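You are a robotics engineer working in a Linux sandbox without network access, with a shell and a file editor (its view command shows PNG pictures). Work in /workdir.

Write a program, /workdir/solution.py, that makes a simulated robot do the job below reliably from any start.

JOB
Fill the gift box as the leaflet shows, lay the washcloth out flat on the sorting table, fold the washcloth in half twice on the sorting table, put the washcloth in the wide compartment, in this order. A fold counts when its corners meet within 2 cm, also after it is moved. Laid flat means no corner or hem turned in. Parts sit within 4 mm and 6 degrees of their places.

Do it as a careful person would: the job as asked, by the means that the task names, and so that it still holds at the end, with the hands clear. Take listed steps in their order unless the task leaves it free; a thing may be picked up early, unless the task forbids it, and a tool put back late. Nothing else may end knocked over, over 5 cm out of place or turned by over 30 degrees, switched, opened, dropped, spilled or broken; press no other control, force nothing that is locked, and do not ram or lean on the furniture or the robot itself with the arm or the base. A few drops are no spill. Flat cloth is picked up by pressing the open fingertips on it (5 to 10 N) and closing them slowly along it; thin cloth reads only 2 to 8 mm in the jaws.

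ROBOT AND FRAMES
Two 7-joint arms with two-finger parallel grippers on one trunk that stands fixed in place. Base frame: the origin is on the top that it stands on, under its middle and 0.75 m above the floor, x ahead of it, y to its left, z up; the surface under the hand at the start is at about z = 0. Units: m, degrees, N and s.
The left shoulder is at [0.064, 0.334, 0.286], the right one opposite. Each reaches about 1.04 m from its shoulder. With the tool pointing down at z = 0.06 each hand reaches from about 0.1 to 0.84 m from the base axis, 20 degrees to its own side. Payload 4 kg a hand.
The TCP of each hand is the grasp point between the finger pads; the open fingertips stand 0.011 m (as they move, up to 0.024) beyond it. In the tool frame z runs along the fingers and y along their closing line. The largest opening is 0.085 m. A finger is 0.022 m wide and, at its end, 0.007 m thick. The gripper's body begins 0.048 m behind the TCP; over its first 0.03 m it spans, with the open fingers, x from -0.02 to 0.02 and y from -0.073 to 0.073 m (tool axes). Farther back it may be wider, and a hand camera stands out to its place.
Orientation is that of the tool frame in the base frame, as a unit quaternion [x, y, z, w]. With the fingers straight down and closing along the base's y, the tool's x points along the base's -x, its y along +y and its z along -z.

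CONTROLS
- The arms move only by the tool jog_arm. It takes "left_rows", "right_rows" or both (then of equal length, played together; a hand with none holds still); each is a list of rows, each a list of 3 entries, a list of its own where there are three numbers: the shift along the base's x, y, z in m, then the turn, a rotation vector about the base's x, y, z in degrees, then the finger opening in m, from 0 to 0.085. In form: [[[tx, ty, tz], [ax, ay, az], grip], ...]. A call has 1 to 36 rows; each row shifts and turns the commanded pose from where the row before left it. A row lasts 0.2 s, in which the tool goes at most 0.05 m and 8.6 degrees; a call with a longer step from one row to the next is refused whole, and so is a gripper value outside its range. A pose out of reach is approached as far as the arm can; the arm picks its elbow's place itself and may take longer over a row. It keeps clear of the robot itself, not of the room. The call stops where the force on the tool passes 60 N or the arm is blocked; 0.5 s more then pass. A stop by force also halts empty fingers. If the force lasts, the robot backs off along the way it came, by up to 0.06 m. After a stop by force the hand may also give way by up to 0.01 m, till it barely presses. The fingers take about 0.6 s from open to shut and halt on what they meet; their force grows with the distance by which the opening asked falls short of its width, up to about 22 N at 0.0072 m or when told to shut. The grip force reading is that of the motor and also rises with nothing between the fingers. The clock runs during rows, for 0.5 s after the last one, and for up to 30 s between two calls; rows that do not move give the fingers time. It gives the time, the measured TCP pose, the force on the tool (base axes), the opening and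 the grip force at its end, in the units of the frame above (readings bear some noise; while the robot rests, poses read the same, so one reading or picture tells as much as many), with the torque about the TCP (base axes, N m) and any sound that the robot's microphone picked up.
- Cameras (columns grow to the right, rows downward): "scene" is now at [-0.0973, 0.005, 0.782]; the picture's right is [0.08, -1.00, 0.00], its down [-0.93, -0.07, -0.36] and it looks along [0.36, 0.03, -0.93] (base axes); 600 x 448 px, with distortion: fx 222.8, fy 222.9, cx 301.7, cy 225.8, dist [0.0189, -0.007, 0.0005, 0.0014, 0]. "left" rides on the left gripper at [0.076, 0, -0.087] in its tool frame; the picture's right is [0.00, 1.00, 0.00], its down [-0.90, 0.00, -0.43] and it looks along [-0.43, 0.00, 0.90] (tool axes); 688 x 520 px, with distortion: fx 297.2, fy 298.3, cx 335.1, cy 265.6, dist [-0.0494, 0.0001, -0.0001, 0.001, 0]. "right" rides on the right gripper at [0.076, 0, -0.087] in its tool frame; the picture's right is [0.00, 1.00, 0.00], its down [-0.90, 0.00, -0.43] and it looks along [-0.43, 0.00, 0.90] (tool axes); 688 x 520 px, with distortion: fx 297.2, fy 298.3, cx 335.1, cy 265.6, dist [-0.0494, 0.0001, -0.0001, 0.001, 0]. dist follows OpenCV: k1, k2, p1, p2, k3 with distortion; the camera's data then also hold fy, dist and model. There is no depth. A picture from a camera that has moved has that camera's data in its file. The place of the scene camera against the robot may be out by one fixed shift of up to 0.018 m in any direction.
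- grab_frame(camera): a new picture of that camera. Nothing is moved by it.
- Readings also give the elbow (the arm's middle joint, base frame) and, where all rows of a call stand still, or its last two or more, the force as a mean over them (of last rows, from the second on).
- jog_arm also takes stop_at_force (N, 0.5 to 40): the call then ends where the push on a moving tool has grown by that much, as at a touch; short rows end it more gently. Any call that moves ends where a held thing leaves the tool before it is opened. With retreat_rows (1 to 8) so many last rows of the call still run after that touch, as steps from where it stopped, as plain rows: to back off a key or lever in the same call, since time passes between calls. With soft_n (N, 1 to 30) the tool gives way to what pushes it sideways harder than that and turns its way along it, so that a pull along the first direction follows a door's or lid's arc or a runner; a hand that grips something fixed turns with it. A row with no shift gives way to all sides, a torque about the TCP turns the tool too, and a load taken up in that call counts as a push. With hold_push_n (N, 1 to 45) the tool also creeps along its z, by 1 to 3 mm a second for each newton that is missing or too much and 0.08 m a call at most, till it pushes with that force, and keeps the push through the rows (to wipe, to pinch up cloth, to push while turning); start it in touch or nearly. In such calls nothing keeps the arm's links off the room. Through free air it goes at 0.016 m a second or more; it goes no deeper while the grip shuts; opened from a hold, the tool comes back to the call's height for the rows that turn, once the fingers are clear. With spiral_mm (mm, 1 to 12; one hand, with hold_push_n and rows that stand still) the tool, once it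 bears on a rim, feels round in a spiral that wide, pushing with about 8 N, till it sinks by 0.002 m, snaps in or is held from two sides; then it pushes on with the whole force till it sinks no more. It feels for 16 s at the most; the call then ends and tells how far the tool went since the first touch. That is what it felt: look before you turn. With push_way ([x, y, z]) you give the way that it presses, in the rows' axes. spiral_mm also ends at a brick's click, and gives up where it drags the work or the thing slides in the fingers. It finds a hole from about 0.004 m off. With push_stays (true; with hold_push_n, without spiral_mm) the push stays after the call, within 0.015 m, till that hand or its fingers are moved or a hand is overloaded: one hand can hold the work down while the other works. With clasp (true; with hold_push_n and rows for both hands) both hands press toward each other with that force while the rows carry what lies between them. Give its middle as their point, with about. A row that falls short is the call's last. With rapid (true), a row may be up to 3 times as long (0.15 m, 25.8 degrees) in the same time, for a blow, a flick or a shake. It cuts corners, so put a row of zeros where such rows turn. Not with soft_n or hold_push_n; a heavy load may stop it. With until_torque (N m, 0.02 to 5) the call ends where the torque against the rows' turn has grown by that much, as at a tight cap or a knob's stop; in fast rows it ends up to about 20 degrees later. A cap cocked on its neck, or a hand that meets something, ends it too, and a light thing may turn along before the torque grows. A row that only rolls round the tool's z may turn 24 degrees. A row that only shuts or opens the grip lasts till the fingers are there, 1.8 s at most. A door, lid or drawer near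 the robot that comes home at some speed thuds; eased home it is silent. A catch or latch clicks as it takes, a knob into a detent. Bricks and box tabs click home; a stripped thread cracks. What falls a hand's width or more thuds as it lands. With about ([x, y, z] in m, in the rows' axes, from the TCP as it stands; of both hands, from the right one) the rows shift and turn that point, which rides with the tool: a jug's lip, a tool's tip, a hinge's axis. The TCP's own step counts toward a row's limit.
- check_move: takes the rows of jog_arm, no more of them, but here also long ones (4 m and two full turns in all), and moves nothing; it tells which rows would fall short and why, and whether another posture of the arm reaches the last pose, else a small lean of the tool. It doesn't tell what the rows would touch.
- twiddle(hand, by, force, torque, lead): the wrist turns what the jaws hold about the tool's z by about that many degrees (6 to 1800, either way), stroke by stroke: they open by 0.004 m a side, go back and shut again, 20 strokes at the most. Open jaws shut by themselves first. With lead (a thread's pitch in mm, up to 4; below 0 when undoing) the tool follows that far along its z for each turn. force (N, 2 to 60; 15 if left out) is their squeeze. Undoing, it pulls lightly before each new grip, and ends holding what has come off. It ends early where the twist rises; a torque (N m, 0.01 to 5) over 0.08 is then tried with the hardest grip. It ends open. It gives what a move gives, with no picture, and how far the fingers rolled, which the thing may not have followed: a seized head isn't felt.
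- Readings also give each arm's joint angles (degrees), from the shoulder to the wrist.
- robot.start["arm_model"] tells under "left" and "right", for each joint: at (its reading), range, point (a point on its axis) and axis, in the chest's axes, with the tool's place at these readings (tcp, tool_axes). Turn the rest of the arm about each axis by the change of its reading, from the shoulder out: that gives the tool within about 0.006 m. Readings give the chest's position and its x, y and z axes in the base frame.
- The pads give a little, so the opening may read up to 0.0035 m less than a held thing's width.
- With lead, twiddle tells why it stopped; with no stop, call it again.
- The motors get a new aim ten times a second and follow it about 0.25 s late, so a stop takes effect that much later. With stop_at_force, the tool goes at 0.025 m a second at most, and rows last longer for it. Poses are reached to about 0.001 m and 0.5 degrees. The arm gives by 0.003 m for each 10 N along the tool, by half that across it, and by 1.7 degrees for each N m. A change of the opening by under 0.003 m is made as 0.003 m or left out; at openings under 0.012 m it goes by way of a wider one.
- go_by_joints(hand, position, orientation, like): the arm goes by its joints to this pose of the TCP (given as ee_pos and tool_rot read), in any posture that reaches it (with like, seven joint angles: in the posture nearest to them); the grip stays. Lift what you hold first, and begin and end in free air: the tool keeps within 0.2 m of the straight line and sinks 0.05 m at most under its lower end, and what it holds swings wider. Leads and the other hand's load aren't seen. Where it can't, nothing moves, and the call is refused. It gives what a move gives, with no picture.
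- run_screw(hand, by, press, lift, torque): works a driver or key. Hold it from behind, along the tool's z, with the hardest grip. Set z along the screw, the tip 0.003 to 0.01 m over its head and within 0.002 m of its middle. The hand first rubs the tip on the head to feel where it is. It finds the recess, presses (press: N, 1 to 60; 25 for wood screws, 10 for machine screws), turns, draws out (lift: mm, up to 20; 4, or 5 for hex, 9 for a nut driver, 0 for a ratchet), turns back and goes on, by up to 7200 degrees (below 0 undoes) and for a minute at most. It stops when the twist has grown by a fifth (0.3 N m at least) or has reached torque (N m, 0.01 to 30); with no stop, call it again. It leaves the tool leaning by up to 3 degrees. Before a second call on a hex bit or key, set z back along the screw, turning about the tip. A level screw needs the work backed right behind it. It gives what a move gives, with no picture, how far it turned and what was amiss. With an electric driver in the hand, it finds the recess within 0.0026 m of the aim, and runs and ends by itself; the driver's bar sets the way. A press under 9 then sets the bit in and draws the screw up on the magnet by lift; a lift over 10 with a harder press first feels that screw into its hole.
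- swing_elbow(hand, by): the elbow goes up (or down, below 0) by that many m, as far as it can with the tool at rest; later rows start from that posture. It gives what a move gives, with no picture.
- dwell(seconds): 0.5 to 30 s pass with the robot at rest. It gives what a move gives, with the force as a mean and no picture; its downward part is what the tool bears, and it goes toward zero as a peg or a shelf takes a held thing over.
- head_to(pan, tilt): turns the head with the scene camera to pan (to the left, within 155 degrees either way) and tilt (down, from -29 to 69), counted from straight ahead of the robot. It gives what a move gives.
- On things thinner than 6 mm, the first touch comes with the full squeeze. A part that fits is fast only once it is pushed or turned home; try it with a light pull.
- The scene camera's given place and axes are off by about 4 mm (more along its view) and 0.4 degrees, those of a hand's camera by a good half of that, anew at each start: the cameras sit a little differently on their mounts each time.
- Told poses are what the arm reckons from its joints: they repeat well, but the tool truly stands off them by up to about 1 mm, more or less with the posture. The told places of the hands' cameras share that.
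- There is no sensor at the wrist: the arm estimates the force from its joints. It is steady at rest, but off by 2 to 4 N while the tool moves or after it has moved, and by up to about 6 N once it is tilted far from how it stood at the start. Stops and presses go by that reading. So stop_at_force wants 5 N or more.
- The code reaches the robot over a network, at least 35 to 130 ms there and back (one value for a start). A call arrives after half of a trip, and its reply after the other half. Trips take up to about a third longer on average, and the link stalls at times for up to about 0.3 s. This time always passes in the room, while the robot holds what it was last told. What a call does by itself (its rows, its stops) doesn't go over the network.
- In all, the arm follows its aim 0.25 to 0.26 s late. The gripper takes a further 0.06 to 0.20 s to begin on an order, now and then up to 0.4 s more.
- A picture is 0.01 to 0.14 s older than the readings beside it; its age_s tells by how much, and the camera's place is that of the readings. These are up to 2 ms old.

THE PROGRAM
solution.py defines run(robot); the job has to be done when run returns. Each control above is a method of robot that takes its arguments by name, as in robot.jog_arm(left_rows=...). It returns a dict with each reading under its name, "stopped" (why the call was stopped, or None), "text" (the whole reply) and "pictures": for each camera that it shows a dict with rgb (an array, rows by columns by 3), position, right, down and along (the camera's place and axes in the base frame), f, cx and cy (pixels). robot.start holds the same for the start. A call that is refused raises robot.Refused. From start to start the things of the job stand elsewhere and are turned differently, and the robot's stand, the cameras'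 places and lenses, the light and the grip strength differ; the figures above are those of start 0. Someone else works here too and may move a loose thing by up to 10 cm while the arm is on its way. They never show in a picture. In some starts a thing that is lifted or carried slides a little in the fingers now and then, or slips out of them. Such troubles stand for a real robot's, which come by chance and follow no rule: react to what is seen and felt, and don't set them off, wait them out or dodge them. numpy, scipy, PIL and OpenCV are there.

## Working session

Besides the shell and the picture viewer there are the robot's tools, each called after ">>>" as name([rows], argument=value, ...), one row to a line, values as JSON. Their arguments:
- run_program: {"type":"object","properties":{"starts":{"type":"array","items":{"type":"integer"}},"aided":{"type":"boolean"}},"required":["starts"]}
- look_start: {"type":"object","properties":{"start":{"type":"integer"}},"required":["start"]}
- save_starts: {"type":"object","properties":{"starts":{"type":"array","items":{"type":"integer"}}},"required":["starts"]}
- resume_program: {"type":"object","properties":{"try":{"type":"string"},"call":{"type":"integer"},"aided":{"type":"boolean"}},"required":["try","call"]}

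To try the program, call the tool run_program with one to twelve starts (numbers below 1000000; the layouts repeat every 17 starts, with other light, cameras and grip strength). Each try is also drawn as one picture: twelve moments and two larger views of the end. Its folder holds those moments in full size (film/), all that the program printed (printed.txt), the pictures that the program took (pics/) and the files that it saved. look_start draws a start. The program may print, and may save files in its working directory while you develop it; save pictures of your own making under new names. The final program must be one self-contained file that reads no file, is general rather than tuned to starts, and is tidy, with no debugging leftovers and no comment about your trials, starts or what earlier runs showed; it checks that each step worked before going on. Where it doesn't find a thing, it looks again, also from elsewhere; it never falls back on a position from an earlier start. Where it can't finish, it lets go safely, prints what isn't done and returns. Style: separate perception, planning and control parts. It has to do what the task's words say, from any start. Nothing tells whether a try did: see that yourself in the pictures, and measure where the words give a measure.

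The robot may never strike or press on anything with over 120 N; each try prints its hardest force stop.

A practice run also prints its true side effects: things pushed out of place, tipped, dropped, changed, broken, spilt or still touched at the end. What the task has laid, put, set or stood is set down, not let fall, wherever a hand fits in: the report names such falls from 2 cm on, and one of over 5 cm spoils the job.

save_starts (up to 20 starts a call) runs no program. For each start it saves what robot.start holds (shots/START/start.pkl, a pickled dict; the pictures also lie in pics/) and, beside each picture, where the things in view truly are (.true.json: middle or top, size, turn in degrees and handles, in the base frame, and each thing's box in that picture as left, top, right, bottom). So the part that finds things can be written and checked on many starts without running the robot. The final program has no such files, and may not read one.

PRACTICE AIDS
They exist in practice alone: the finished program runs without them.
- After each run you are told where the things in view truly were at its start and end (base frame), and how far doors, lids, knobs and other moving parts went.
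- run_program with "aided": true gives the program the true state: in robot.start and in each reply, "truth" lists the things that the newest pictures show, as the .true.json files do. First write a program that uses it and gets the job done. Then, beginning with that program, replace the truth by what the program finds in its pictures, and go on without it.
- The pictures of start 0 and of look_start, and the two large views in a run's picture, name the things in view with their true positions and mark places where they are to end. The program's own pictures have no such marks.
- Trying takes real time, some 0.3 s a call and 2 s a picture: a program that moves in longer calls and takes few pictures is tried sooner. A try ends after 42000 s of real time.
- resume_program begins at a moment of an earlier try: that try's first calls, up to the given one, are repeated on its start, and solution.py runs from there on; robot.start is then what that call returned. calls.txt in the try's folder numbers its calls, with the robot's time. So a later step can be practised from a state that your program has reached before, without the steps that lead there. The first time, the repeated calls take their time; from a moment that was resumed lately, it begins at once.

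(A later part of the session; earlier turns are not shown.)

```bash
cd /workdir && cat src/k_box_plan.py src/y_debug.py src/z_main.py
```

```text
# ======================================================================================
# Planning: the parts of the gift box
# ======================================================================================

CARRY_HEIGHT = 0.094
ASKEW = 18

# Shifts along and across the hand's plane that are tried in turn where a part does not go in.
STRIP_OFFSETS = ((0, 0), (0, 0.001), (0, -0.001))
JAR_OFFSETS = ((0, 0), (0.004, 0), (-0.004, 0), (0, 0.003), (0, -0.003))


@dataclass
class Part:
    """A strip (with a length) or a jar (with a colour), and its place in the box's frame."""
    name: str
    place: tuple
    length: float = 0.0
    colour: str = ""

    @property
    def height(self):
        return JAR_HEIGHT if self.colour else STRIP_HEIGHT

    @property
    def width(self):
        return 2 * LID_RADIUS if self.colour else STRIP_THICKNESS

    def goal(self, box):
        """The frame on its top when it is in its place."""
        u, v, turn = self.place
        return Frame(box.at(u, v, BOX_FLOOR + self.height), box.yaw + turn)


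def plan_parts(rows):
    """The parts in the order of the leaflet; `rows` are the colours that it shows."""
    inner = BOX_HALF - BOX_WALL
    u, v = (inner[0] + SLOT_OFFSET) / 2, (inner[1] + NARROW_MIDDLE) / 2 + 0.0007
    return ([Part("long strip", (0, NARROW_MIDDLE, 0), LONG_STRIP)]
            + [Part("short strip", (side * SLOT_OFFSET, NARROW_MIDDLE, 90), SHORT_STRIP)
               for side in (-1, 1)]
            + [Part(colour + " jar", (column * u, NARROW_MIDDLE + side * v, 0), colour=colour)
               for row, side in zip(rows, (1, -1)) for colour, column in zip(row, (-1, 0, 1))])


def spare_place(box):
    """The frame on the lid of a jar that waits in the wide compartment."""
    return Frame(box.at(0, WIDE_MIDDLE, BOX_FLOOR + JAR_HEIGHT), box.yaw)


@dataclass
class Grasp:
    """The right hand on a part: fingertips `along` its u and `depth` under its top, leant along u.

    The fingers come onto the part `wide` open.
    """
    along: float
    depth: float
    lean: float
    width: float
    wide: float = WIDE_OPEN

    def pose(self, frame, opening=0.0):
        local = Pose.from_tip((self.along, 0, -self.depth), 0.0, unit(0) * self.lean, self.width)
        return wound("right", Pose.from_rotation(frame.to_base(local.p), frame.axes.T @ local.rot,
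                                                 0.0, opening))

    def as_taken(self, frame, pose):
        """The grasp that a hand at `pose` has on the part at `frame`."""
        tip, way = frame.to_local(pose.opened(self.width).tip), frame.axes @ pose.rot[:, 2]
        return replace(self, along=tip[0], depth=-tip[2], lean=math.degrees(math.atan2(way[0], -way[2])))

    @property
    def loose(self):
        """The opening with which the fingers let go of the part."""
        return max(0.013, self.width + 0.005)


def grasp_room(room, grasp, frame, opening):
    """Room around the hand on its way down onto `frame`; negative where it does not reach."""
    poses = [grasp.pose(frame, opening).raised(by) for by in (0, 0.03, 0.09)]
    if not all(in_reach("right", pose) for pose in poses):
        return -1.0
    return room.clearance(*poses, inside=True)


def plan_grasp(room, part, seen, goal):
    """A grasp that fits at both ends, with the part's frames there turned to suit it."""
    turns = range(0, 360, 15 if part.colour else 180)
    alongs = (0.0,) if part.length != SHORT_STRIP else (-0.032, -0.026, -0.02, 0.02, 0.026, 0.032)
    options = []
    for lean, along, turn in itertools.product(range(-40, 41, 4), alongs, turns):
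        depth = (0.024 if part.length == LONG_STRIP else 0.016) - 0.011 * abs(math.sin(math.radians(lean)))
        grasp, end = Grasp(along, depth, lean, part.width), goal.moved((0, 0, 0), turn)
        clear = grasp_room(room, grasp, end, grasp.loose)
        if clear > 0.001:
            options.append((abs(lean) + 300 * abs(along) - 2500 * min(clear, 0.008), grasp, end))
    options.sort(key=lambda option: option[0])
    openings = (0.01 + 1.2 * part.width, 0.007 + part.width)
    for wide, (_, grasp, end) in itertools.product(openings, options[:60]):
        grasp = replace(grasp, wide=max(wide, grasp.loose))
        starts = [(min(grasp_room(room, grasp, start, grasp.wide), 0.012), start)
                  for start in (replace(seen, yaw=(end if part.colour else seen).yaw + turn)
                                for turn in turns)]
        starts.sort(key=lambda pair: 1e-5 * abs(grasp.pose(pair[1]).yaw - grasp.pose(end).yaw) - pair[0])
        for clear, start in starts:
            if clear > 0.003 and all_in_reach("right", plan_carry(grasp, part, start, end)):
                print("  grasp", part.name, grasp, "yaws %.0f %.0f" % (grasp.pose(start).yaw, grasp.pose(end).yaw), "room %.4f %.4f" % (clear, grasp_room(room, grasp, end, grasp.loose))) #DBG
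                return grasp, start, end
    raise Failed(f"no room to take the {part.name}")


def plan_carry(grasp, part, start, end):
    """Poses that lift the part, turn it upright and bring it over its place."""
    top = CARRY_HEIGHT + part.height
    first, last = grasp.pose(start), grasp.pose(end)
    turn = last.yaw - first.yaw
    over = [grasp.pose(Frame(at_height((1 - share) * start.origin + share * end.origin, top),
                             start.yaw + turned * turn))
            for share, turned in ((0.0, 0.0), (0.25, 0.5), (0.5, 1.0), (1.0, 1.0))]
    return [first.raised(0.02)] + over


def plan_rest(grasp, end):
    """The pose in which the long strip lies across a corner of the narrow compartment's rim."""
    away = math.copysign(1, end.axes[0] @ (end.origin - SHOULDER["right"]))
    return grasp.pose(end.moved((away * 0.013, -away * 0.035, BOX_RIM - BOX_FLOOR), ASKEW))


def plan_squaring(grasp, part, end):
    """A short strip is held near one end; a tap on the rim raises the other if that has sunk.

    The tap goes as deep as the arm and the pads give before the strip turns in them.
    """
    if part.length != SHORT_STRIP:
        return []
    on_rim = grasp.pose(end.moved((-math.copysign(0.007, grasp.along), 0, BOX_RIM - BOX_FLOOR)))
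    return [on_rim.raised(z) for z in (0.016, 0.008, 0.003, 0.0, -0.0018, -0.0018, -0.0018, 0.008)]


def plan_entry(grasp, part, end):
    """Poses that bring the part's foot under the rim, and poses that go on from there.

    A strip has hardly any room at its ends. The long one dips in askew and is turned straight
    above its guides; of a short one, one end is laid against its wall before the other follows.
    """
    rise = BOX_RIM - BOX_FLOOR
    if part.colour:
        return [grasp.pose(end).raised(rise + 0.004)], []
    if part.length == LONG_STRIP:
        poses = [grasp.pose(end.moved((0, 0, rise + z), turn))
                 for z, turn in ((0.004, ASKEW), (-0.0045, ASKEW), (-0.0045, 0))]
        return poses[:2], poses[2:]
    corner, pitch = np.array([-part.length / 2, 0, -part.height]), -math.degrees(0.008 / part.length)
    marks = [(0.003, 0.004, pitch), (0.003, -0.004, pitch), (-0.0008, -0.004, pitch),
             (-0.0008, -0.004, 0), (0.0, -0.0045, 0)]
    poses = [grasp.pose(end.moved(corner + [along, 0, rise + z], 0, pitch).moved(-corner))
             for along, z, pitch in marks]
    return poses[:2], poses[2:]


def plan_seats(grasp, part, end):
    """The pose in which the part stands, and others to try where it catches on the way down."""
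    seats = [grasp.pose(end.moved((along, across, 0)))
             for along, across in (JAR_OFFSETS if part.colour else STRIP_OFFSETS)]
    if part.length == SHORT_STRIP:
        seats.append(replace(grasp, lean=grasp.lean - math.copysign(3, grasp.along)).pose(end))
    return seats


def plan_hold_down(room):
    """The left hand's shut fingers on the floor of the wide compartment, clear of the right hand."""
    box = room.box
    for size, way in itertools.product(range(20, 51, 5), (-60, -45, -30)):
        pose = Pose.from_tip(box.at(0, 0.035, BOX_FLOOR), box.yaw + 270, unit(box.yaw + way) * size)
        free = room.clearance(pose.raised(0.01), inside=True) > 0
        if free and all_in_reach("left", [pose, pose.raised(0.15)]):
            return pose
    raise Failed("the left hand does not reach the box")


def plan_shove(parts, strip, swing):
    """The middle jar that a swung strip has come near to, and how far along u it pushes it square."""
    side = math.copysign(1, strip.place[0])
    jar = max((part for part in parts if part.colour and not part.place[0]),
              key=lambda part: part.place[1] * side * swing)
    return jar, side * (SLOT_OFFSET - STRIP_THICKNESS / 2 - JAR_RADIUS + SLOT_PLAY)


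def plan_rightings(room, lid):
    """Ways to stand up the jar that lies at `lid`: the grasp, the poses and the jar's new frame.

    The hand leans one way to take it and the other way to set it down. Where it cannot lean
    enough, it first lays the jar down across the arm's reach.
    """
    box, spots = room.box, [room.box.at(u, v) for u in (0.22, 0.27, 0.17) for v in (-0.05, -0.1)]
    spots = [spot for spot in spots if room.distance(spot + UP * 0.04) > 0.06]
    standing = [Frame(spot + UP * (BOARD_TOP + JAR_HEIGHT), yaw)
                for spot in spots for yaw in range(0, 360, 30)]
    lying = [Frame(spot + UP * (BOARD_TOP + JAR_RADIUS), box.yaw + turn, 90 * unit(box.yaw - 90))
             .moved((0, 0, JAR_HEIGHT / 2)) for spot in spots for turn in (90, 270)]
    for (ends, lean), side in itertools.product(
            ((standing, 45), (standing, 55), (standing, 65), (lying, 75), (lying, 90)), (1, -1)):
        grasp = Grasp(side * 0.007, 0.04, side * lean, 2 * JAR_RADIUS, 0.06)
        start = replace(lid, yaw=bearing(lid.lean) + 90 - 90 * side)
        if grasp_room(room, grasp, start, grasp.wide) < 0.001:
            continue
        first = grasp.pose(start)
        for end in sorted(ends, key=lambda end: abs(grasp.pose(end).yaw - first.yaw)):
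            last = grasp.pose(end)
            turning = [first.raised(0.11).blend(last.raised(0.11), share) for share in np.linspace(0, 1, 6)]
            if (last.rot[2, 2] < -0.3 and grasp_room(room, grasp, end, grasp.wide) > 0.001
                    and all(in_reach("right", pose) for pose in turning) and room.clearance(*turning) > 0.02):
                yield grasp, [first, *turning, last.raised(0.006), last], end


def plan_edge_grasp(room, part, lying):
    """A grasp across both edges of a fallen strip, and the frame that it would have if it were
    rolled upright about its middle line. Beside the holders only the long one's ends lie free."""
    floor = BOX_FLOOR if room.over_box(lying.origin) else BOARD_TOP
    alongs = (-0.068, -0.015, 0.0, -0.035) if part.length == LONG_STRIP else (-0.015, -0.035, 0.0)
    middle = Frame(lying.at(0, 0, -STRIP_THICKNESS / 2), lying.yaw,
                   unit(lying.yaw) * (unit(lying.yaw) @ lying.lean))
    for lean, along, turn in itertools.product(sorted(range(-24, 25, 4), key=abs), alongs, (0, 180)):
        upright = middle.moved((0, 0, STRIP_HEIGHT / 2), turn)
        grasp = Grasp(along, upright.at(along, 0)[2] - floor, lean, STRIP_HEIGHT,
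                      0.012 + STRIP_HEIGHT * lying.axes[2, 2])
        if grasp_room(room, grasp, upright.moved((0, 0, 0.012)), grasp.wide) > 0.002:
            return grasp, upright
    raise Failed("it has fallen over where the hand does not get at it")


def strip_roll(lying, upright, opening):
    """How far the strip's top is turned toward the v of `upright` between fingers at `opening`,
    which may have steepened it."""
    _, across, up = upright.axes @ lying.axes[1]
    across = math.copysign(min(abs(across), (opening + 0.001) / STRIP_HEIGHT), across)
    return math.degrees(math.atan2(across, math.copysign(math.sqrt(1 - across ** 2), up)))


def plan_handover(room, part, grasps, roll):
    """Where the left hand takes the strip by its end and rolls it upright between the right
    hand's `grasps`: the strip's frame, and the left hand's poses before and after the roll."""
    point = room.box.at(0, WIDE_MIDDLE, 0.165)
    for pitch, aside in itertools.product((45, 38, 52, 30), (0, 20, -20, 40)):
        way = bearing(SHOULDER["left"] - point) + aside
        strip = Frame(point, way, -pitch * unit(way))
        rolled = Pose.from_tip(strip.at(part.length / 2 - 0.018, 0, -STRIP_HEIGHT / 2), way,
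                               (pitch - 90) * unit(way))
        lefts = [replace(rolled, yaw=way - roll * share) for share in (1, 0.5, 0)]
        rights = [grasp.pose(strip.moved((0, 0, back)), 0.06) for grasp in grasps for back in (0, 0.04)]
        if (all_in_reach("left", lefts) and all_in_reach("right", rights)
                and room.clearance(*lefts, *rights) > 0.015):
            return strip, lefts[0], rolled
    raise Failed("the hands do not meet over the box")


def plan_aside(pose, box, side):
    """From above a strip, a step toward the box's middle (1) or away from it (-1) to see its face."""
    across = unit(pose.yaw + 90)
    return pose.shifted(across * math.copysign(0.035, side * across @ (box.origin - pose.p)))


def plan_hover(room, lid, yaws):
    """An open hand above a jar, which its camera then sees at a slant."""
    for yaw in yaws:
        pose = plan_pose(room, "right", lid + UP * 0.075, yaw, grips=(WIDE_OPEN,), most=10)
        if pose:
            return pose
    return plan_view(room, "right", lid, 0.18, yaws)


import pickle, os
DBG = dict(n=0, truth={}, verbose=False)
S2 = math.sqrt(.5)
import builtins
def print(*a):
    if os.path.exists('/workdir/src') and os.getcwd() == '/workdir': return builtins.print(*a)
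    with open('log.txt', 'a') as f: builtins.print('[%d]' % DBG['n'], *a, file=f)
def ab(p): return np.round([S2 * (p[0] - p[1]), S2 * (p[0] + p[1]), p[2]], 3).tolist()
def P(a, b, z=0.0): return np.array([S2 * (a + b), S2 * (b - a), z])
def note_truth(reading):
    seen = {}
    for t in reading.get('truth') or []: seen.setdefault(t['name'], []).append(t)
    DBG['truth'].update(seen)
def log_picture(arms, camera, reply):
    DBG['n'] += 1; note_truth(reply); DBG['pic'] = reply['pictures'][camera]
    p = dict(reply['pictures'][camera]); rgb = p.pop('rgb')
    cv2.imwrite('v%03d.png' % DBG['n'], rgb[:, :, ::-1])
    pickle.dump(dict(p, truth=reply.get('truth'), camera=camera, mount=arms.mount[camera], cast=arms.cast[camera], t=arms.reading['t']), open('v%03d.pkl' % DBG['n'], 'wb'))
def log_jog(arms, steps, trouble):
    if DBG['verbose'] or (trouble and 'force on' not in trouble and 'grown' not in trouble):
        for h in steps:
            q = arms.pose(h)
            print('   jog', h, 't', arms.reading['t'], ab(q.p), 'goal', ab(steps[h][-1].p), 'yaw %.0f/%.0f' % (q.yaw, steps[h][-1].yaw), 'F', arms.force(h), 'op', arms.opening(h), (trouble or '')[:110])
        if trouble and 'short' in trouble: print('    ', [l[:250] for l in arms.reading['text'].split('\n') if 'reach' in l])
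def true_corners():
    t = DBG['truth'].get('washcloth')
    return np.array(t[0]['own_corners']) if t else None
def true_gap(p):
    C = true_corners()
    if C is None: return ''
    d = np.linalg.norm((C - p)[:, :2], axis=1); return 'c%d:%.0fmm' % (d.argmin(), d.min() * 1000)
def true_cloth():
    t = DBG['truth'].get('washcloth')
    return ('open %.2f top %.3f' % (t[0]['lies_open'], t[0]['top_z']), [ab(c) for c in t[0]['own_corners']]) if t else ''
def fold_report():
    t = DBG['truth']['washcloth'][0]; C = np.array([ab(c) for c in t['own_corners']])
    D = np.linalg.norm(C[:, None] - C[None], axis=2); H = np.linalg.norm((C[:, None] - C[None])[..., :2], axis=2); near = D < 0.1
    return 'gap3d %.3f xy %.3f top %.3f' % (D[near].max(), H[near].max(), t['top_z']), C.tolist()
def gaps():
    r, C = fold_report(); C = np.array(C); C = C[np.argsort(C[:, 2])]
    if np.ptp(C[:, 0]) > 0.15 and (C[:, 0] < C[:, 0].mean()).sum() == 2:
        W, E = C[C[:, 0] < C[:, 0].mean()], C[C[:, 0] > C[:, 0].mean()]
        return r + ' W %s E %s' % tuple((np.r_[X[1, :2] - X[0, :2], X[1, 2]] * 1000).round().astype(int).tolist() for X in (W, E))
    C = np.array(fold_report()[1]); k = DBG.get('order') or [0, 1, 2, 3]
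    return r + ' ' + str(((C[k] - [*C[k[0], :2], 0]) * 1000).round().astype(int).tolist())
def note_order(cloth):
    L = cloth.to_local(true_corners()); DBG['order'] = [int(np.argmax(L[:, :2] @ d)) for d in ((-1, -1), (-1, 1), (1, 1), (1, -1))]
def log_outline(arms, hand, outline):
    v = View(DBG['pic']); im = cv2.convertScaleAbs(v.rgb[:, :, ::-1].copy(), alpha=1.3)
    if outline is not None:
        for c in outline.corners:
            q = tuple(v.project(c.point).astype(int).tolist()); cv2.circle(im, q, 6, (0, 255, 255), 1); cv2.putText(im, '%.0f' % c.angle, (q[0] + 6, q[1]), 0, 0.45, (0, 255, 255), 1)
    if true_corners() is not None:
        for c in true_corners(): cv2.circle(im, tuple(v.project(c).astype(int).tolist()), 2, (0, 255, 0), -1)
    cv2.imwrite('o%03d.jpg' % DBG['n'], im)
def true_leaflet(room):
    L = DBG['truth']['gift leaflet'][0]; room.leaflet = Frame(at_height(L['centre'], 0) - unit(L['yaw'] + 90) * 0.0965, L['yaw'])
def true_room(robot):
    room = Room(); note_truth(robot.start); T = DBG['truth']
    if 'gift box' not in T: T['gift box'] = [dict(centre=[0.327, -0.419, 0], yaw=-45)]
    L = T['gift leaflet'][0]; room.leaflet = Frame(at_height(L['centre'], 0) - unit(L['yaw'] + 90) * 0.0965, L['yaw'])
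    B = T['gift box'][0]; room.box = Frame(at_height(B['centre'], 0), B['yaw'])
    return room


def true_part(part, frame):
    ts = DBG['truth'].get(part.name)
    if not ts: return ''
    c = frame.at(0, 0, -part.height / 2); t = min(ts, key=lambda t: math.dist(t['centre'], c)); d = (np.array(t['centre']) - c) * 1e3
    return '%s y%.1f t%s/%.1f@%.0f' % (np.round([S2 * (d[0] - d[1]), S2 * (d[0] + d[1]), d[2]], 1).tolist(), 0 if part.colour else wrap(t['yaw'] - frame.yaw, 180), t.get('tilt'), frame.tilt, bearing(frame.lean) + 45)
def true_in_hand(part, grasp, frame, arms):
    now = arms.pose('right'); nom = grasp.pose(frame); R = now.rot @ nom.rot.T
    up = R @ frame.axes[2]
    f = Frame(now.p + R @ (frame.origin - nom.p), bearing(R @ frame.axes[0]), unit(bearing(up)) * math.degrees(math.acos(min(1, up[2]))))
    pickle.dump((part.name, part.length, part.colour, f.origin, f.yaw, f.lean, grasp.along), open('h%03d.pkl' % DBG['n'], 'wb'))
    return true_part(part, f) + ' op %.4f' % arms.opening('right')


# ======================================================================================
# The whole job
# ======================================================================================

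def run(robot):
    arms, room = Arms(robot), Room()
    survey, box, cloth = Survey(arms, room), BoxWork(arms, room), ClothWork(arms, room)
    left_to_do = ["fill the gift box", "lay the washcloth flat, fold it twice and put it in the box"]
    try:
        box.fill(plan_parts(survey.explore(box.look_around)))
        del left_to_do[0]
        print("BOX DONE", arms.reading["t"]) #DBG
        cloth.pack()
        print("Done: the box is filled and the folded washcloth lies in its wide compartment.")
    except Exception as trouble:
        import traceback; print(traceback.format_exc()[-900:]) #DBG
        print(f"Not done: {'; '.join(left_to_do)} ({trouble}).")
    survey.let_down()
    print("end", arms.reading["t"]) #DBG
```

```bash
cd /workdir && cat src/a_head.py src/n_worker.py src/j_room.py; cat tmp/fs.py tmp/t.py; ls tmp/cal_*
```

```text
"""Fill the gift box as its leaflet shows, then flatten, fold and pack the washcloth.

Parts: geometry, control (Arms), perception (views, box, parts, leaflet, cloth), planning
(Room and the plan_* functions) and the job itself. Units are metres, degrees and newtons.
"""
import copy
import itertools
import math
from contextlib import suppress
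from dataclasses import dataclass, replace
from functools import cached_property, lru_cache

import cv2
import numpy as np
from scipy import ndimage
from scipy.optimize import least_squares
from scipy.spatial.transform import Rotation

HANDS = ("left", "right")
OTHER = {"left": "right", "right": "left"}

# The robot's own build.
SHOULDER = {"left": np.array([0.06, 0.33, 0.286]), "right": np.array([0.06, -0.33, 0.286])}
UPPER_ARM, FOREARM, WRIST_TO_TCP = 0.4208, 0.3143, 0.3095
POST_RADIUS = 0.046
WIDE_OPEN = 0.085
CAMERA_OFFSET, CAMERA_HEIGHT = 0.076, 0.087

# The things of the job.
BOX_HALF = np.array([0.089, 0.1425])
BOX_FLOOR, BOX_RIM, BOX_WALL = 0.010, 0.056, 0.003
DIVIDER, WIDE_MIDDLE, NARROW_MIDDLE = -0.034, 0.0535, -0.0875
BOARD_TOP = 0.006
LONG_STRIP, SHORT_STRIP, STRIP_HEIGHT, STRIP_THICKNESS = 0.170, 0.102, 0.04, 0.003
HOLDER_FLOOR, SLOT_OFFSET, SLOT_PLAY = 0.008, 0.029, 0.0015
JAR_RADIUS, JAR_HEIGHT, LID_RADIUS = 0.0225, 0.067, 0.0185
LEAFLET_HALF_WIDTH, LEAFLET_DEPTH, LEAFLET_RIDGE, LEAFLET_HEIGHT = 0.21, 0.193, 0.157, 0.265
CLOTH_SIDE = 0.264


class Failed(Exception):
    """A step did not work out; the text says which."""


# ======================================================================================
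# The job: getting to know the table
# ======================================================================================

class Worker:
    """What the steps of the job share: the arms, the room and the ways between places."""

    def __init__(self, arms, room):
        self.arms, self.room = arms, room

    def travel(self, hand, goal, step=0.045):
        """An arm that falls short gets a second go with its elbow raised, if need be by a detour."""
        arms = self.arms
        with suppress(Stopped):
            return arms.go(hand, *plan_route(self.room, arms.pose(hand), goal), step=step)
        arms.raise_elbow(hand)
        direct = plan_route(self.room, arms.pose(hand), goal)
        routes = itertools.chain([direct], plan_detours(self.room, arms.pose(hand), goal))
        arms.go(hand, *next((route for route in routes if arms.can_follow({hand: route})), direct), step=step)

    def park(self, hand):
        arms = self.arms
        if span(arms.pose(hand).p, PARKED[hand].p) < 0.02:
            return
        try:
            self.travel(hand, PARKED[hand])
        except Stopped:
            if self.room.clearance(arms.pose(hand)) < 0.1 or arms.pose(hand).p[2] < 0.2:
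                raise
        arms.raise_elbow(hand)
        arms.unwind(hand, PARKED[hand])

    def look_from(self, hand, pose):
        self.travel(hand, pose)
        return self.arms.look(hand)

    def look_at(self, hand, target, height, yaws):
        """A picture of `target`, from as near to the best place as the arm gets.

        The fingers open to clear the view unless they hold something.
        """
        pose = plan_view(self.room, hand, np.asarray(target), height, yaws)
        try:
            self.travel(hand, pose.opened(0.0) if self.arms.grips_something(hand) else pose)
        except Stopped:
            if self.arms.reading["stopped"]:
                raise
        return self.arms.look(hand)

    def follow_box(self, *views):
        """Measure the box again in pictures of the right hand: it stands on a loose board."""
        old = self.room.box
        fit = fit_box(views, old, least=18)
        print("  box", fit and (np.round((fit.frame.origin - old.origin) * 1e3, 1), "%.2f" % (fit.frame.yaw - old.yaw), fit.pieces)) #DBG
        if fit is None:
            target = old.at(0, 0, BOX_RIM)
            fit = spot_box(self.look_at("right", target, 0.35, [self.arms.pose("right").yaw]), target)
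            if fit is None:
                raise Failed("the box is not in sight")
        self.room.move_box(fit.frame)

    def let_down(self):
        """Set down whatever the hands still hold right where they are, and raise them."""
        for hand in HANDS:
            with suppress(Failed):
                pose = self.arms.pose(hand)
                if self.arms.grips_something(hand):
                    self.arms.probe({hand: pose.raised(-pose.tip[2])})
                    self.arms.set_grip(hand, min(self.arms.opening(hand) + 0.015, WIDE_OPEN))
                pose = self.arms.pose(hand)
                self.arms.go(hand, pose.raised(max(0.0, 0.2 - pose.p[2])))

    def find_leaflet(self):
        """Look from high above, ahead of the robot first and then to the sides."""
        for x, y in ((0.3, -0.13), (0.3, 0.05), (0.4, -0.25), (0.2, -0.1), (0.45, 0.1)):
            view = self.look_at("left", (x, y, 0), 0.5, (225, 180, 270))
            fit = spot_leaflet(view, (x, y))
            if fit:
                self.room.leaflet = fit.frame
                return
        raise Failed("the leaflet is not in sight")


class Survey(Worker):

    def rise(self):
        """Nothing is known of the table yet: the hands go straight up, and the right one aside."""
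        poses = {hand: self.arms.pose(hand) for hand in HANDS}
        with suppress(Stopped):
            self.arms.move({hand: [pose.raised(max(0.0, 0.36 - pose.p[2]))] for hand, pose in poses.items()})
        with suppress(Failed):
            self.arms.unwind("right", PARKED["right"].raised(0.08))

    def find_box(self):
        """Measure the box; its rim and floor also tell how the right camera sits and tints."""
        for x, y in ((0.38, -0.5), (0.3, -0.35), (0.5, -0.35), (0.25, -0.6), (0.5, -0.6)):
            overview = self.look_at("right", (x, y, 0), 0.45, (45, 90, 135))
            fit = spot_box(overview, (x, y))
            if fit:
                self.room.box = box = fit.frame
                views = [self.look_at("right", box.at(0.02, -0.05, BOX_RIM), height, [box.yaw + turn])
                         for height, turn in ((0.2, 90), (0.17, 180), (0.2, 270))]
                fit = fit_box([overview] + views, box, mount_free=True)
            if fit:
                self.room.box, self.arms.mount["right"] = fit.frame, fit.mount
                self.arms.cast["right"] = white_of(views[0], fit.frame)
                print("box", ab(fit.frame.origin), fit.frame.yaw, fit.agreement, fit.mount) #DBG
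                return
        raise Failed("the gift box is not in sight")

    def adjust_left_camera(self):
        box = self.room.box
        view = self.look_at("left", box.at(0, 0.03, BOX_RIM), 0.24, [box.yaw + 180, box.yaw + 270])
        fit = fit_box([view], box, NO_PLAY, mount_free=True)
        if fit:
            self.arms.mount["left"] = fit.mount
        self.arms.cast["left"] = white_of(view, box)

    def read_leaflet(self):
        for u, height in ((0.1, 0.27), (0.13, 0.23), (-0.1, 0.27), (0.0, 0.33)):
            leaflet = self.room.leaflet
            view = self.look_at("left", leaflet.at(u, 0, 0.04), height, [leaflet.yaw + 270])
            rows = read_plan(view, leaflet)
            if rows:
                return rows
            self.find_leaflet()
        raise Failed("the leaflet's plan could not be read")

    def explore(self, look_at_parts):
        """Find everything on the table; returns the rows of jars that the leaflet shows."""
        for tries_left in (2, 1, 0):
            try:
                self.rise()
                self.find_leaflet()
                self.park("left")
                self.find_box()
                look_at_parts()
                self.adjust_left_camera()
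                return self.read_leaflet()
            except Failed as trouble:
                if not tries_left:
                    raise
                print("Looking around once more:", trouble)


# ======================================================================================
# Planning: room and reach
# ======================================================================================

PARKED = {"left": Pose(np.array([0.42, 0.12, 0.38]), 150.0, np.zeros(3), WIDE_OPEN),
          "right": Pose(np.array([0.25, -0.7, 0.28]), 135.0, np.zeros(3), WIDE_OPEN)}


@lru_cache
def hand_hull(opening):
    """Points on the outside of the gripper, its camera and the wrist, in the tool frame."""
    tip, half = finger_length(opening), opening / 2
    edge = np.array([[0.011, half + 0.007, tip], [0.011, half + 0.012, tip - 0.036],
                     [0.02, half + 0.029, tip - 0.041], [0.02, 0.063 + half / 4, -0.055],
                     [0.02, 0.063 + half / 4, -0.065], [0.03, 0.045, -0.085]])
    finger = np.concatenate([np.linspace(a, b, count, endpoint=False)
                             for a, b, count in zip(edge, edge[1:], (8, 4, 4, 2, 4))] + [edge[-1:]])
    fingers = [finger * [x, y, 1] for x in (-1, -0.33, 0.33, 1) for y in (-1, 1)]
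    blocks = [list(itertools.product(*sides)) for sides in (
        ((0.064, 0.098), (-0.016, 0.016), (-0.113, -0.08)),
        ((-0.056, -0.028), (-0.02, 0.02), (-0.117, -0.08)),
        ((0.078,), (-0.046, 0, 0.046), (-0.166, -0.14)))]
    wrist = [unit(angle) * POST_RADIUS + UP * z for angle in range(0, 360, 45)
             for z in np.arange(-0.31, -0.09, 0.035)]
    return np.concatenate(fingers + blocks + [wrist])


def block_distance(points, low, high):
    beyond = np.maximum(np.subtract(low, points), np.subtract(points, high))
    return np.linalg.norm(np.maximum(beyond, 0), axis=-1) + np.minimum(beyond.max(-1), 0)


def post_distance(points, foot, radius, height):
    aside = np.linalg.norm(points[..., :2] - np.asarray(foot)[:2], axis=-1) - radius
    return np.maximum(aside, points[..., 2] - height)


class Room:
    """What the hands and the cloth have to keep clear of."""

    def __init__(self):
        self.leaflet = None
        self.box = None
        self.jars = {}
        self.partitions = []

    def move_box(self, box):
        """The jars share the board with the box."""
        self.jars = {colour: lid.carried(self.box, box) for colour, lid in self.jars.items()}
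        self.box = box

    def note_packed(self, part):
        top = part.goal(self.box)
        if part.colour:
            self.jars[part.colour] = top
        else:
            ends = [top.at(side * part.length / 2, 0) for side in (-1, 1)]
            self.partitions.append(tuple(self.box.to_local(ends)))

    def over_box(self, point):
        return (abs(self.box.to_local(point)[:2]) < BOX_HALF).all()

    def among_jars(self, point):
        u, v, _ = self.box.to_local(point)
        return abs(u) < BOX_HALF[0] + 0.03 and -BOX_HALF[1] - 0.06 < v < DIVIDER

    @staticmethod
    def to_robot(points, reserve):
        mast = np.minimum(post_distance(points, (0, 0), POST_RADIUS, 0.06),
                          block_distance(points, (-0.1, -0.028, 0.05), (0.066, 0.028, 0.1)))
        pole = block_distance(points, (-0.12, -0.025, 0.1), (0.015, 0.025, 0.6))
        return np.minimum.reduce([mast, pole] + [
            post_distance(points, SHOULDER[hand], POST_RADIUS, 0.33) - reserve for hand in HANDS])

    def to_leaflet(self, points):
        u, v, z = np.moveaxis(self.leaflet.to_local(points), -1, 0)
        front = (z * LEAFLET_RIDGE - v * LEAFLET_HEIGHT) / math.hypot(LEAFLET_RIDGE, LEAFLET_HEIGHT)
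        faces = np.maximum.reduce([front, v - LEAFLET_DEPTH, z - LEAFLET_HEIGHT])
        side = abs(u) - LEAFLET_HALF_WIDTH
        return np.where((side > 0) & (faces > 0), np.hypot(side, faces), np.maximum(side, faces))

    def to_box(self, points):
        local = self.box.to_local(points)
        return np.minimum(
            block_distance(local, (*-BOX_HALF, -1), (*BOX_HALF, BOX_RIM)),
            block_distance(local, (*(-BOX_HALF - 0.012), -1), (*(BOX_HALF + 0.012), 0.02)))

    def to_walls(self, points):
        """Distance to the open box: its floor, its walls and the strips that are in it."""
        local = self.box.to_local(points)
        ends = [(start, end) for start, end, _ in box_walls()] + self.partitions
        return np.minimum.reduce([local[..., 2] - BOX_FLOOR] + [
            block_distance(local, np.minimum(start, end) - [0.002, 0.002, 1],
                           np.maximum(start, end) + [0.002, 0.002, 0]) for start, end in ends])

    def distance(self, points, reserve=0.0, inside=False):
        points = np.asarray(points)
        distances = [self.to_robot(points, reserve)]
        if self.leaflet:
            distances.append(self.to_leaflet(points))
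        if self.box:
            distances.append(self.to_walls(points) if inside else self.to_box(points))
        for lid in self.jars.values():
            local = lid.to_local(points)
            distances += [np.maximum(post_distance(local, (0, 0), radius, top), -JAR_HEIGHT - local[..., 2])
                          for radius, top in ((LID_RADIUS + 0.001, 0.0), (JAR_RADIUS, -0.016))]
        return np.minimum.reduce(distances)

    def clearance(self, *poses, inside=False):
        """Least room around the hand; the robot keeps a reserve of its own from its posts."""
        hulls = [pose.p + hand_hull(pose.grip) @ pose.rot.T for pose in poses]
        return self.distance(np.concatenate(hulls), 0.013, inside).min()


def in_reach(hand, pose):
    """Whether the arm, elbow up, can take the pose with the yaw as it is counted."""
    wrist = wrist_of(pose)
    if not 0.252 < math.dist(wrist, SHOULDER[hand]) < UPPER_ARM + FOREARM - 0.008:
        return False
    forearm = (wrist - highest_elbow(hand, pose)) / FOREARM
    bend = math.degrees(math.acos(np.clip(forearm @ pose.rot[:, 2], -1, 1)))
    return bend < 114 and 10 < pose.yaw - wrist_bearing(hand, pose) < 350


def all_in_reach(hand, poses):
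    """Whether the arm can also follow the ways from pose to pose."""
    return all(in_reach(hand, a.blend(b, share))
               for a, b in zip(poses, poses[1:]) for share in np.linspace(0, 1, 7))


def leans(most, step=5):
    """Level lean vectors up to `most` degrees, the smallest first."""
    return [np.zeros(3)] + [unit(way) * size for size in range(step, most + 1, step)
                            for way in range(0, 360, 30)]


def plan_pose(room, hand, tip, yaw, lean=(0, 0, 0), grips=(0.0,), margin=0.008, most=40):
    """The pose nearest to the wanted lean that has its fingertips at `tip`, or None."""
    for extra in leans(most):
        poses = [Pose.from_tip(tip, yaw, extra + lean, grip) for grip in grips]
        if in_reach(hand, poses[0]) and room.clearance(*poses) > margin:
            return poses[0]
    return None


def plan_view(room, hand, target, height, yaws):
    """An open hand whose camera is `height` above `target`, with it in the free part of the picture."""
    for extra in leans(30):
        for yaw in yaws:
            pose = Pose(np.zeros(3), yaw, extra, WIDE_OPEN)
            camera = pose.rot @ [CAMERA_OFFSET, 0, -CAMERA_HEIGHT]
            sight = pose.rot @ [-0.14, 0, 1]
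            pose = wound(hand, pose.shifted(target - camera - sight * height))
            if in_reach(hand, pose) and room.clearance(pose) > 0.025:
                return pose
    raise Failed("no place to look from")


def plan_route(room, start, goal, lowest=0.09):
    """Poses that lead from `start` to `goal` over whatever stands between."""
    def clear(a, b):
        return room.clearance(*(a.blend(b, share) for share in np.linspace(0, 1, 13)))

    need = min(0.025, room.clearance(start) - 0.003, room.clearance(goal) - 0.003)
    for height in np.arange(lowest, 0.4, 0.04):
        up = start.raised(max(0.0, height - start.p[2]))
        over = goal.raised(max(0.0, height - goal.p[2]))
        if clear(up, over) > need:
            break
    return [pose for pose, end in ((up, start), (over, goal)) if pose.p[2] > end.p[2]] + [goal]


def plan_detours(room, start, goal):
    """Routes that begin with a step aside, the roomiest first."""
    need = min(0.01, room.clearance(start) - 0.003)
    asides = [start.shifted(0.06 * unit(way) + UP * rise)
              for rise in (0.04, 0.0) for way in range(0, 360, 45)]
    for aside in sorted(asides, key=room.clearance, reverse=True):
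        if room.clearance(start.blend(aside, 0.5), aside) > need:
            yield [aside] + plan_route(room, aside, goal)


exec(open('/workdir/dev/data.py').read())
import json
def pic(f):
    p=json.load(open(f[:-4]+'.json')); p['rgb']=cv2.imread(f)[:,:,::-1].copy(); return p
def case(d):
    fs=sorted(glob.glob('runs/%s/pics/*right.png'%d),key=lambda f:int(os.path.basename(f).split('_')[0]))
    c='tmp/cal_%s.pkl'%d
    if not os.path.exists(c):
        W=[View(pic(f)) for f in fs[1:5]]
        fit=fit_box(W,spot_box(W[0],(0.38,-0.5)).frame,mount_free=True); cast=white_of(W[1].remounted(fit.mount),fit.frame)
        pickle.dump((fit.frame.origin,fit.frame.yaw,fit.mount,cast),open(c,'wb'))
    o,y,m,cast=pickle.load(open(c,'rb'))
    class D(dict):
        def __missing__(s,n): s[n]=View(pic('runs/%s/pics/%03d_right.png'%(d,n)),cast).remounted(m); return s[n]
    V=D(); V.all=[int(os.path.basename(f).split('_')[0]) for f in fs]
    return V,Frame(o,y)
exec(open('tmp/fs.py').read())
import time
np.set_printoptions(precision=3)
ims=[]
for d,hi,close,true,leaf in (('166_start272',59,(46,49),[0.553,-0.498,0.016],([0.389,-0.051],-35)),('166_start272',44,(57,64),[0.553,-0.498,0.016],([0.446,-0.11],-56)),('166_start273',58,(58,66),[0.269,-0.478,0.024],([0.466,-0.08],-48))):
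    V,box=case(d); t=time.time()
    r=spot_fallen_strip(V[hi],LONG_STRIP,box.at(0.12,0.03),0.22); vs=[V[n] for n in close]
    r2=spot_fallen_strip(vs[0],LONG_STRIP,r.origin,0.02); L=fit_fallen_strip(vs,LONG_STRIP,r2); f=DBG['strip_fit']
    builtins.print(d,r.origin,r.yaw,'->',bool(L),L or f.frame,f.pieces,DBG['slots'],'true',true,'%.1fs'%(time.time()-t))
    L=L or f.frame
    for v in vs: ims.append(show(v,L.to_base([(u,w,0) for u in np.linspace(-.085,.085,9) for w in (-.02,.02)]+[(0,.015,0)]),1.3))
    room=Room(); room.box=box; room.leaflet=Frame(at_height(leaf[0],0)-unit(leaf[1]+90)*0.0965,leaf[1]); part=Part('long strip',0,LONG_STRIP)
    try:
        g,up=plan_edge_grasp(room,part,L); roll=strip_roll(L,up,0.04); builtins.print(g,g.pose(up).yaw,roll); builtins.print(plan_handover(room,part,(g,Grasp(0,.018,0,.003)),roll))
    except Failed as e: builtins.print(e)
cv2.imwrite('tmp/a.png',np.vstack([np.hstack(ims[k:k+2]) for k in range(0,len(ims),2)]))
tmp/cal_166_start272.pkl
tmp/cal_166_start273.pkl
```

```bash
cd /workdir && cat src/c_control.py src/b_geometry.py; sed -n 25,40p runs/166_start272/calls.txt | cut -c1-200; sed -n 30,42p runs/166_start273/calls.txt | cut -c1-200;  sed -n 100,114p runs/166_start282/calls.txt | cut -c1-200; cat runs/166_start282/printed.txt
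```

```text
# ======================================================================================
# Control
# ======================================================================================

class Stopped(Failed):
    """A move ended before its goal."""


class Arms:
    """Moves the hands through poses and keeps the latest readings."""

    ROWS_PER_CALL = 36
    TURN_PER_ROW = 8.0
    ARRIVED = 0.02
    THINNEST = 0.0013

    def __init__(self, robot):
        self.robot = robot
        self.reading = robot.start
        self.mount = {camera: np.zeros(6) for camera in (*HANDS, "scene")}
        self.cast = {camera: np.ones(3) for camera in (*HANDS, "scene")}
        self.grip = {hand: min(self.opening(hand), WIDE_OPEN) for hand in HANDS}
        self.yaw = dict.fromkeys(HANDS, 0.0)
        self.yaw = {hand: wound(hand, self.pose(hand)).yaw for hand in HANDS}
        self.aim = {hand: self.pose(hand) for hand in HANDS}

    def pose(self, hand):
        rot = Rotation.from_quat(self.reading[hand + "_tool_rot"]).as_matrix()
        return Pose.from_rotation(self.reading[hand + "_ee_pos"], rot, self.yaw[hand],
                                  self.grip[hand])

    def commanded(self, hand):
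        """Where the next rows start: the last aim, unless the hand is plainly somewhere else."""
        aim, now = self.aim[hand], self.pose(hand)
        near = math.dist(aim.p, now.p) < 0.0012 and np.linalg.norm(turn_between(aim, now)) < 0.7
        return aim.opened(now.grip) if near else now

    def opening(self, hand):
        return self.reading[hand + "_opening"]

    def force(self, hand):
        return np.array(self.reading[hand + "_ft_force"])

    def grips_something(self, hand):
        return self.grip[hand] == 0 and self.opening(hand) > self.THINNEST

    def tips_apart(self):
        return np.linalg.norm(self.pose("left").tip - self.pose("right").tip)

    def _call(self, control, **arguments):
        try:
            return getattr(self.robot, control)(**arguments)
        except self.robot.Refused as refusal:
            raise Failed(f"{control} was refused: {refusal}") from refusal

    def look(self, camera):
        reply = self._call("grab_frame", camera=camera)
        log_picture(self, camera, reply) #DBG
        view = View(reply["pictures"][camera], self.cast[camera], self.reading.get(camera + "_opening"))
        return view.remounted(self.mount[camera])

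    def wait(self, seconds):
        self.reading = self._call("dwell", seconds=seconds)

    def _steps(self, paths, step):
        """Cut the hands' paths, played leg by leg together, into poses one row apart."""
        steps = {hand: [self.commanded(hand)] for hand in paths}
        for leg in zip(*paths.values()):
            starts = [poses[-1] for poses in steps.values()]
            count = max(math.ceil(max(
                np.linalg.norm(b.p - a.p) / step, 1e-6,
                math.hypot(abs(b.yaw - a.yaw) + 0.1 * np.linalg.norm(np.subtract(b.lean, a.lean)),
                           np.linalg.norm(np.subtract(b.lean, a.lean))) / self.TURN_PER_ROW))
                for a, b in zip(starts, leg))
            for poses, a, b in zip(steps.values(), starts, leg):
                poses += [a.blend(b, (k + 1) / count) for k in range(count)]
        return steps

    @staticmethod
    def _rows(poses):
        return [[(b.p - a.p).tolist(), turn_between(a, b).tolist(), float(b.grip)]
                for a, b in zip(poses, poses[1:])]

    def _play(self, steps, **options):
        """One call. Returns why it ended early, or None."""
        rows = {hand + "_rows": self._rows(poses) for hand, poses in steps.items()}
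        self.reading = self._call("jog_arm", **rows, **options)
        trouble = self.reading["stopped"]
        for hand, poses in steps.items():
            now = self.pose(hand)
            nearest = min(poses[::-1], key=lambda q: np.linalg.norm(q.p - now.p)
                          + 0.002 * abs(wrap(q.yaw - now.yaw)))
            self.yaw[hand] = nearest.yaw
            self.aim[hand] = self.pose(hand) if trouble else poses[-1]
            self.grip[hand] = nearest.grip if trouble else poses[-1].grip
            slack = 0.3 if "out of reach" in self.reading["text"] else 1.0
            if not trouble and (np.linalg.norm(poses[-1].p - now.p) > self.ARRIVED * slack
                                or np.linalg.norm(turn_between(now, poses[-1])) > 12 * slack):
                trouble = f"the {hand} arm fell short"
        log_jog(self, steps, trouble) #DBG
        return trouble

    def move(self, paths, step=0.045, **options):
        """Follow `paths` ({hand: [poses]}) at `step` metres a row; raises Stopped."""
        steps = self._steps(paths, step)
        for first in range(0, len(next(iter(steps.values()))) - 1, self.ROWS_PER_CALL):
            trouble = self._play({hand: poses[first:first + self.ROWS_PER_CALL + 1]
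                                  for hand, poses in steps.items()}, **options)
            if trouble:
                raise Stopped(trouble)

    def carry(self, paths, step):
        """Like move; arms that get in each other's way make for the goal again with raised elbows."""
        for hand in paths:
            self.raise_elbow(hand)
        try:
            self.move(paths, step)
        except Stopped:
            if self.reading["stopped"]:
                raise
            for hand in paths:
                self.raise_elbow(hand)
            self.move({hand: path[-1:] for hand, path in paths.items()}, step)

    def go(self, hand, *poses, step=0.045, **options):
        self.move({hand: list(poses)}, step, **options)

    def probe(self, goals, force=5.0, step=0.02):
        """Creep toward `goals` ({hand: pose}); True if a hand met resistance on the way."""
        return self._feel({hand: [goal] for hand, goal in goals.items()}, force, step)

    def creep(self, hand, poses, force, step=0.02):
        """Like probe, for one hand along several poses."""
        return self._feel({hand: poses}, force, step)

    def _feel(self, paths, force, step):
        try:
            self.move(paths, step, stop_at_force=force)
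        except Stopped:
            if not self.reading["stopped"]:
                raise
            return True
        return False

    def trim(self, hand):
        """Make up for what the hand lags behind its aim, sideways and in yaw."""
        aim, now = self.commanded(hand), self.pose(hand)
        self.go(hand, replace(aim, p=aim.p + at_height(aim.p - now.p, 0), yaw=2 * aim.yaw - now.yaw))
        self.aim[hand] = aim
        print("   trim", np.round(ab((aim.p - now.p) * 1e3), 1), "%.2f" % (aim.yaw - now.yaw), "->", np.round(ab((aim.p - self.pose(hand).p) * 1e3), 1), "%.2f" % (aim.yaw - self.pose(hand).yaw)) #DBG

    def press(self, hand, poses, force):
        """Play `poses`, one to a row, while the hand bears on what is under it."""
        now = self.pose(hand)
        poses = [pose.shifted(now.p - poses[0].p) for pose in poses]
        rows = [[(b.tip - a.tip).tolist(), [0.0, 0.0, 0.0], float(b.grip)]
                for a, b in zip(poses[:1] * 2 + poses, poses[:1] + poses)]
        self.reading = self._call("jog_arm", **{hand + "_rows": rows}, hold_push_n=force)
        self.grip[hand] = poses[-1].grip

    def raise_elbow(self, hand):
        """The elbow drifts over many moves, which would run the shoulder into its stop."""
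        drift = math.dist(self.reading[hand + "_elbow"], highest_elbow(hand, self.pose(hand)))
        if drift > 0.08:
            before = self.reading[hand + "_joint angles"] #DBG
            self.reading = self._call("swing_elbow", hand=hand, by=0.3)
            print("   elbow", hand, "%.3f -> %.3f" % (drift, math.dist(self.reading[hand + "_elbow"], highest_elbow(hand, self.pose(hand)))), before, self.reading[hand + "_joint angles"], ab(self.pose(hand).p)) #DBG

    def unwind(self, hand, pose):
        """Go to `pose` by the joints if the arm has rolled over; only for hands in free air."""
        there = math.dist(self.pose(hand).p, pose.p) < self.ARRIVED
        if there and abs(self.reading[hand + "_joint angles"][2]) < 45:
            return
        sign, way = (1 if hand == "right" else -1), wrist_bearing(hand, pose)
        print("   unwind", hand, self.reading[hand + "_joint angles"]) #DBG
        self.reading = self._call("go_by_joints", hand=hand, position=pose.p.tolist(),
                                  orientation=Rotation.from_matrix(pose.rot).as_quat().tolist(),
                                  like=[sign * way, 18, 0, 93, 0, 71, sign * (pose.yaw - way - 180)])
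        print("   ->", self.reading[hand + "_joint angles"]) #DBG
        self.yaw[hand] = pose.yaw
        self.aim[hand] = self.pose(hand)

    def set_grip(self, hand, opening):
        self.go(hand, self.commanded(hand).opened(opening))

    def can_follow(self, paths):
        """Ask the robot whether the paths are in reach and clear of its own body."""
        steps = self._steps(paths, 0.045)
        count = len(next(iter(steps.values()))) - 1
        picks = np.unique(np.linspace(0, count, min(count, 24) + 1).round().astype(int))
        rows = {hand + "_rows": self._rows([poses[k] for k in picks])
                for hand, poses in steps.items()}
        text = self._call("check_move", **rows)["text"]
        if "every row is in reach" not in text: print("   check:", text[:260]) #DBG
        return "every row is in reach" in text


# ======================================================================================
# Geometry
# ======================================================================================

UP = np.array([0.0, 0.0, 1.0])


def unit(angle):
    """Level unit vector at a bearing."""
    return np.array([math.cos(math.radians(angle)), math.sin(math.radians(angle)), 0.0])


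def bearing(vector):
    return math.degrees(math.atan2(vector[1], vector[0]))


def wrap(angle, period=360.0):
    return (angle + period / 2) % period - period / 2


def at_height(point, z):
    return np.array([point[0], point[1], z])


def span(a, b):
    """Level distance between two points."""
    return math.hypot(a[0] - b[0], a[1] - b[1])


def crossing(a, along_a, b, along_b):
    """Where two level lines meet."""
    return a + along_a * np.cross(b - a, along_b)[2] / (np.cross(along_a, along_b)[2] or 1e-9)


@dataclass
class Frame:
    """A frame with u along its yaw, v to the left of that and z up.

    `lean` is a level vector: the way its z leans, as long as the angle.
    """
    origin: np.ndarray
    yaw: float
    lean: np.ndarray = (0.0, 0.0, 0.0)

    @property
    def tilt(self):
        return math.hypot(*self.lean)

    @property
    def axes(self):
        level = np.array([unit(self.yaw), unit(self.yaw + 90), UP])
        if not self.tilt:
            return level
        return Rotation.from_rotvec(np.cross(UP, self.lean), degrees=True).apply(level)

    def moved(self, shift, turn=0.0, pitch=0.0, roll=0.0):
        """Shifted along its own axes, turned, and leant toward its u and its v."""
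        return Frame(self.to_base(shift), self.yaw + turn,
                     self.lean + pitch * unit(self.yaw) + roll * unit(self.yaw + 90))

    def carried(self, old, new):
        """Where this frame gets to when what it stands on goes from `old` to `new`."""
        return Frame(new.to_base(old.to_local(self.origin)), self.yaw + new.yaw - old.yaw, self.lean)

    def at(self, u, v, z=0.0):
        return self.to_base(np.array([u, v, z]))

    def to_base(self, points):
        return self.origin + np.asarray(points) @ self.axes

    def to_local(self, points):
        return (np.asarray(points) - self.origin) @ self.axes.T


def finger_length(opening):
    """How far the fingertips stand beyond the TCP."""
    return 0.024 - 0.013 * (opening / WIDE_OPEN) ** 2


@dataclass
class Pose:
    """A hand that points down, turned by `yaw` and then leant, with its opening.

    The camera sits on the side opposite to `yaw` and the fingers close square to it.
    `lean` is a level vector: the way the fingers point, as long as their angle.
    """
    p: np.ndarray
    yaw: float
    lean: np.ndarray = (0.0, 0.0, 0.0)
    grip: float = 0.0

    @property
    def rot(self):
        tilt = Rotation.from_rotvec(np.cross(self.lean, UP), degrees=True)
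        turn = Rotation.from_euler("z", self.yaw, degrees=True)
        return (tilt * turn).as_matrix() @ np.diag([-1.0, 1.0, -1.0])

    @property
    def tip(self):
        return self.p + self.rot[:, 2] * finger_length(self.grip)

    @classmethod
    def from_tip(cls, tip, yaw, lean=(0.0, 0.0, 0.0), grip=0.0):
        pose = cls(np.asarray(tip, float), yaw, np.asarray(lean, float), grip)
        return pose.shifted(-pose.rot[:, 2] * finger_length(grip))

    @classmethod
    def from_rotation(cls, p, rot, near_yaw, grip):
        way = rot[:, 2]
        lean = unit(bearing(way)) * math.degrees(math.acos(np.clip(-way[2], -1, 1)))
        upright = Rotation.from_rotvec(np.cross(UP, lean), degrees=True).apply(rot[:, 0])
        return cls(np.array(p, float), near_yaw + wrap(bearing(-upright) - near_yaw), lean, grip)

    def shifted(self, by):
        return replace(self, p=self.p + by)

    def raised(self, by):
        return self.shifted(UP * by)

    def opened(self, grip):
        return replace(self, grip=grip)

    def blend(self, other, share):
        def mix(a, b):
            return (1 - share) * np.asarray(a) + share * np.asarray(b)
        return Pose(mix(self.p, other.p), float(mix(self.yaw, other.yaw)),
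                    mix(self.lean, other.lean), other.grip)


def turn_between(a, b):
    return Rotation.from_matrix(b.rot @ a.rot.T).as_rotvec(degrees=True)


def wrist_of(pose):
    return pose.p - WRIST_TO_TCP * pose.rot[:, 2]


def highest_elbow(hand, pose):
    arm = wrist_of(pose) - SHOULDER[hand]
    length = np.linalg.norm(arm)
    along = arm / length
    across = UP - along * along[2]
    part = min(UPPER_ARM, (length ** 2 + UPPER_ARM ** 2 - FOREARM ** 2) / (2 * length))
    return (SHOULDER[hand] + along * part
            + across / np.linalg.norm(across) * math.sqrt(UPPER_ARM ** 2 - part ** 2))


def wrist_bearing(hand, pose):
    """Bearing of the wrist from the shoulder; the yaw has one turn of travel from there."""
    return bearing(wrist_of(pose) - SHOULDER[hand])


def wound(hand, pose):
    """The same pose with its yaw counted within the travel of the last joint."""
    start = wrist_bearing(hand, pose)
    return replace(pose, yaw=start + (pose.yaw - start) % 360)


25 54.3 s jog_arm
26 55.3 s jog_arm
27 57.1 s jog_arm
28 58.3 s jog_arm
29 59.7 s jog_arm
30 60.1 s jog_arm
31 61.5 s jog_arm
32 64.6 s jog_arm
33 68.4 s jog_arm
34 68.5 s grab_frame
35 70.5 s jog_arm
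36 70.6 s grab_frame
37 76.0 s jog_arm
38 76.1 s grab_frame
39 79.0 s jog_arm
40 79.1 s grab_frame
30 63.2 s jog_arm
31 63.3 s grab_frame
32 64.7 s jog_arm
33 66.3 s jog_arm
34 68.0 s jog_arm
35 71.9 s jog_arm
36 74.3 s jog_arm
37 76.8 s jog_arm
38 80.8 s jog_arm
39 80.8 s grab_frame
40 83.8 s jog_arm
41 83.9 s grab_frame
42 89.7 s jog_arm
100 172.5 s jog_arm
101 172.6 s grab_frame
102 176.4 s jog_arm
103 176.6 s grab_frame
104 177.9 s jog_arm
105 180.9 s jog_arm
106 181.0 s grab_frame
107 182.3 s jog_arm
108 182.4 s grab_frame
109 185.5 s jog_arm
110 185.5 s grab_frame
111 186.9 s jog_arm
112 189.9 s jog_arm
113 190.0 s grab_frame
114 191.3 s jog_arm
The pink jar needs another try: stopped in row 3 (right hand): the held thing left the tool; the commanded pose is now the measured one
The pink jar needs another try: it has fallen over where the hand does not get at it
The pink jar needs another try: it has fallen over where the hand does not get at it
The pink jar needs another try: it has fallen over where the hand does not get at it
The pink jar needs another try: it has fallen over where the hand does not get at it
The pink jar needs another try: it has fallen over where the hand does not get at it
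Not done: fill the gift box; lay the washcloth flat, fold it twice and put it in the box (the pink jar is not in the box).
```

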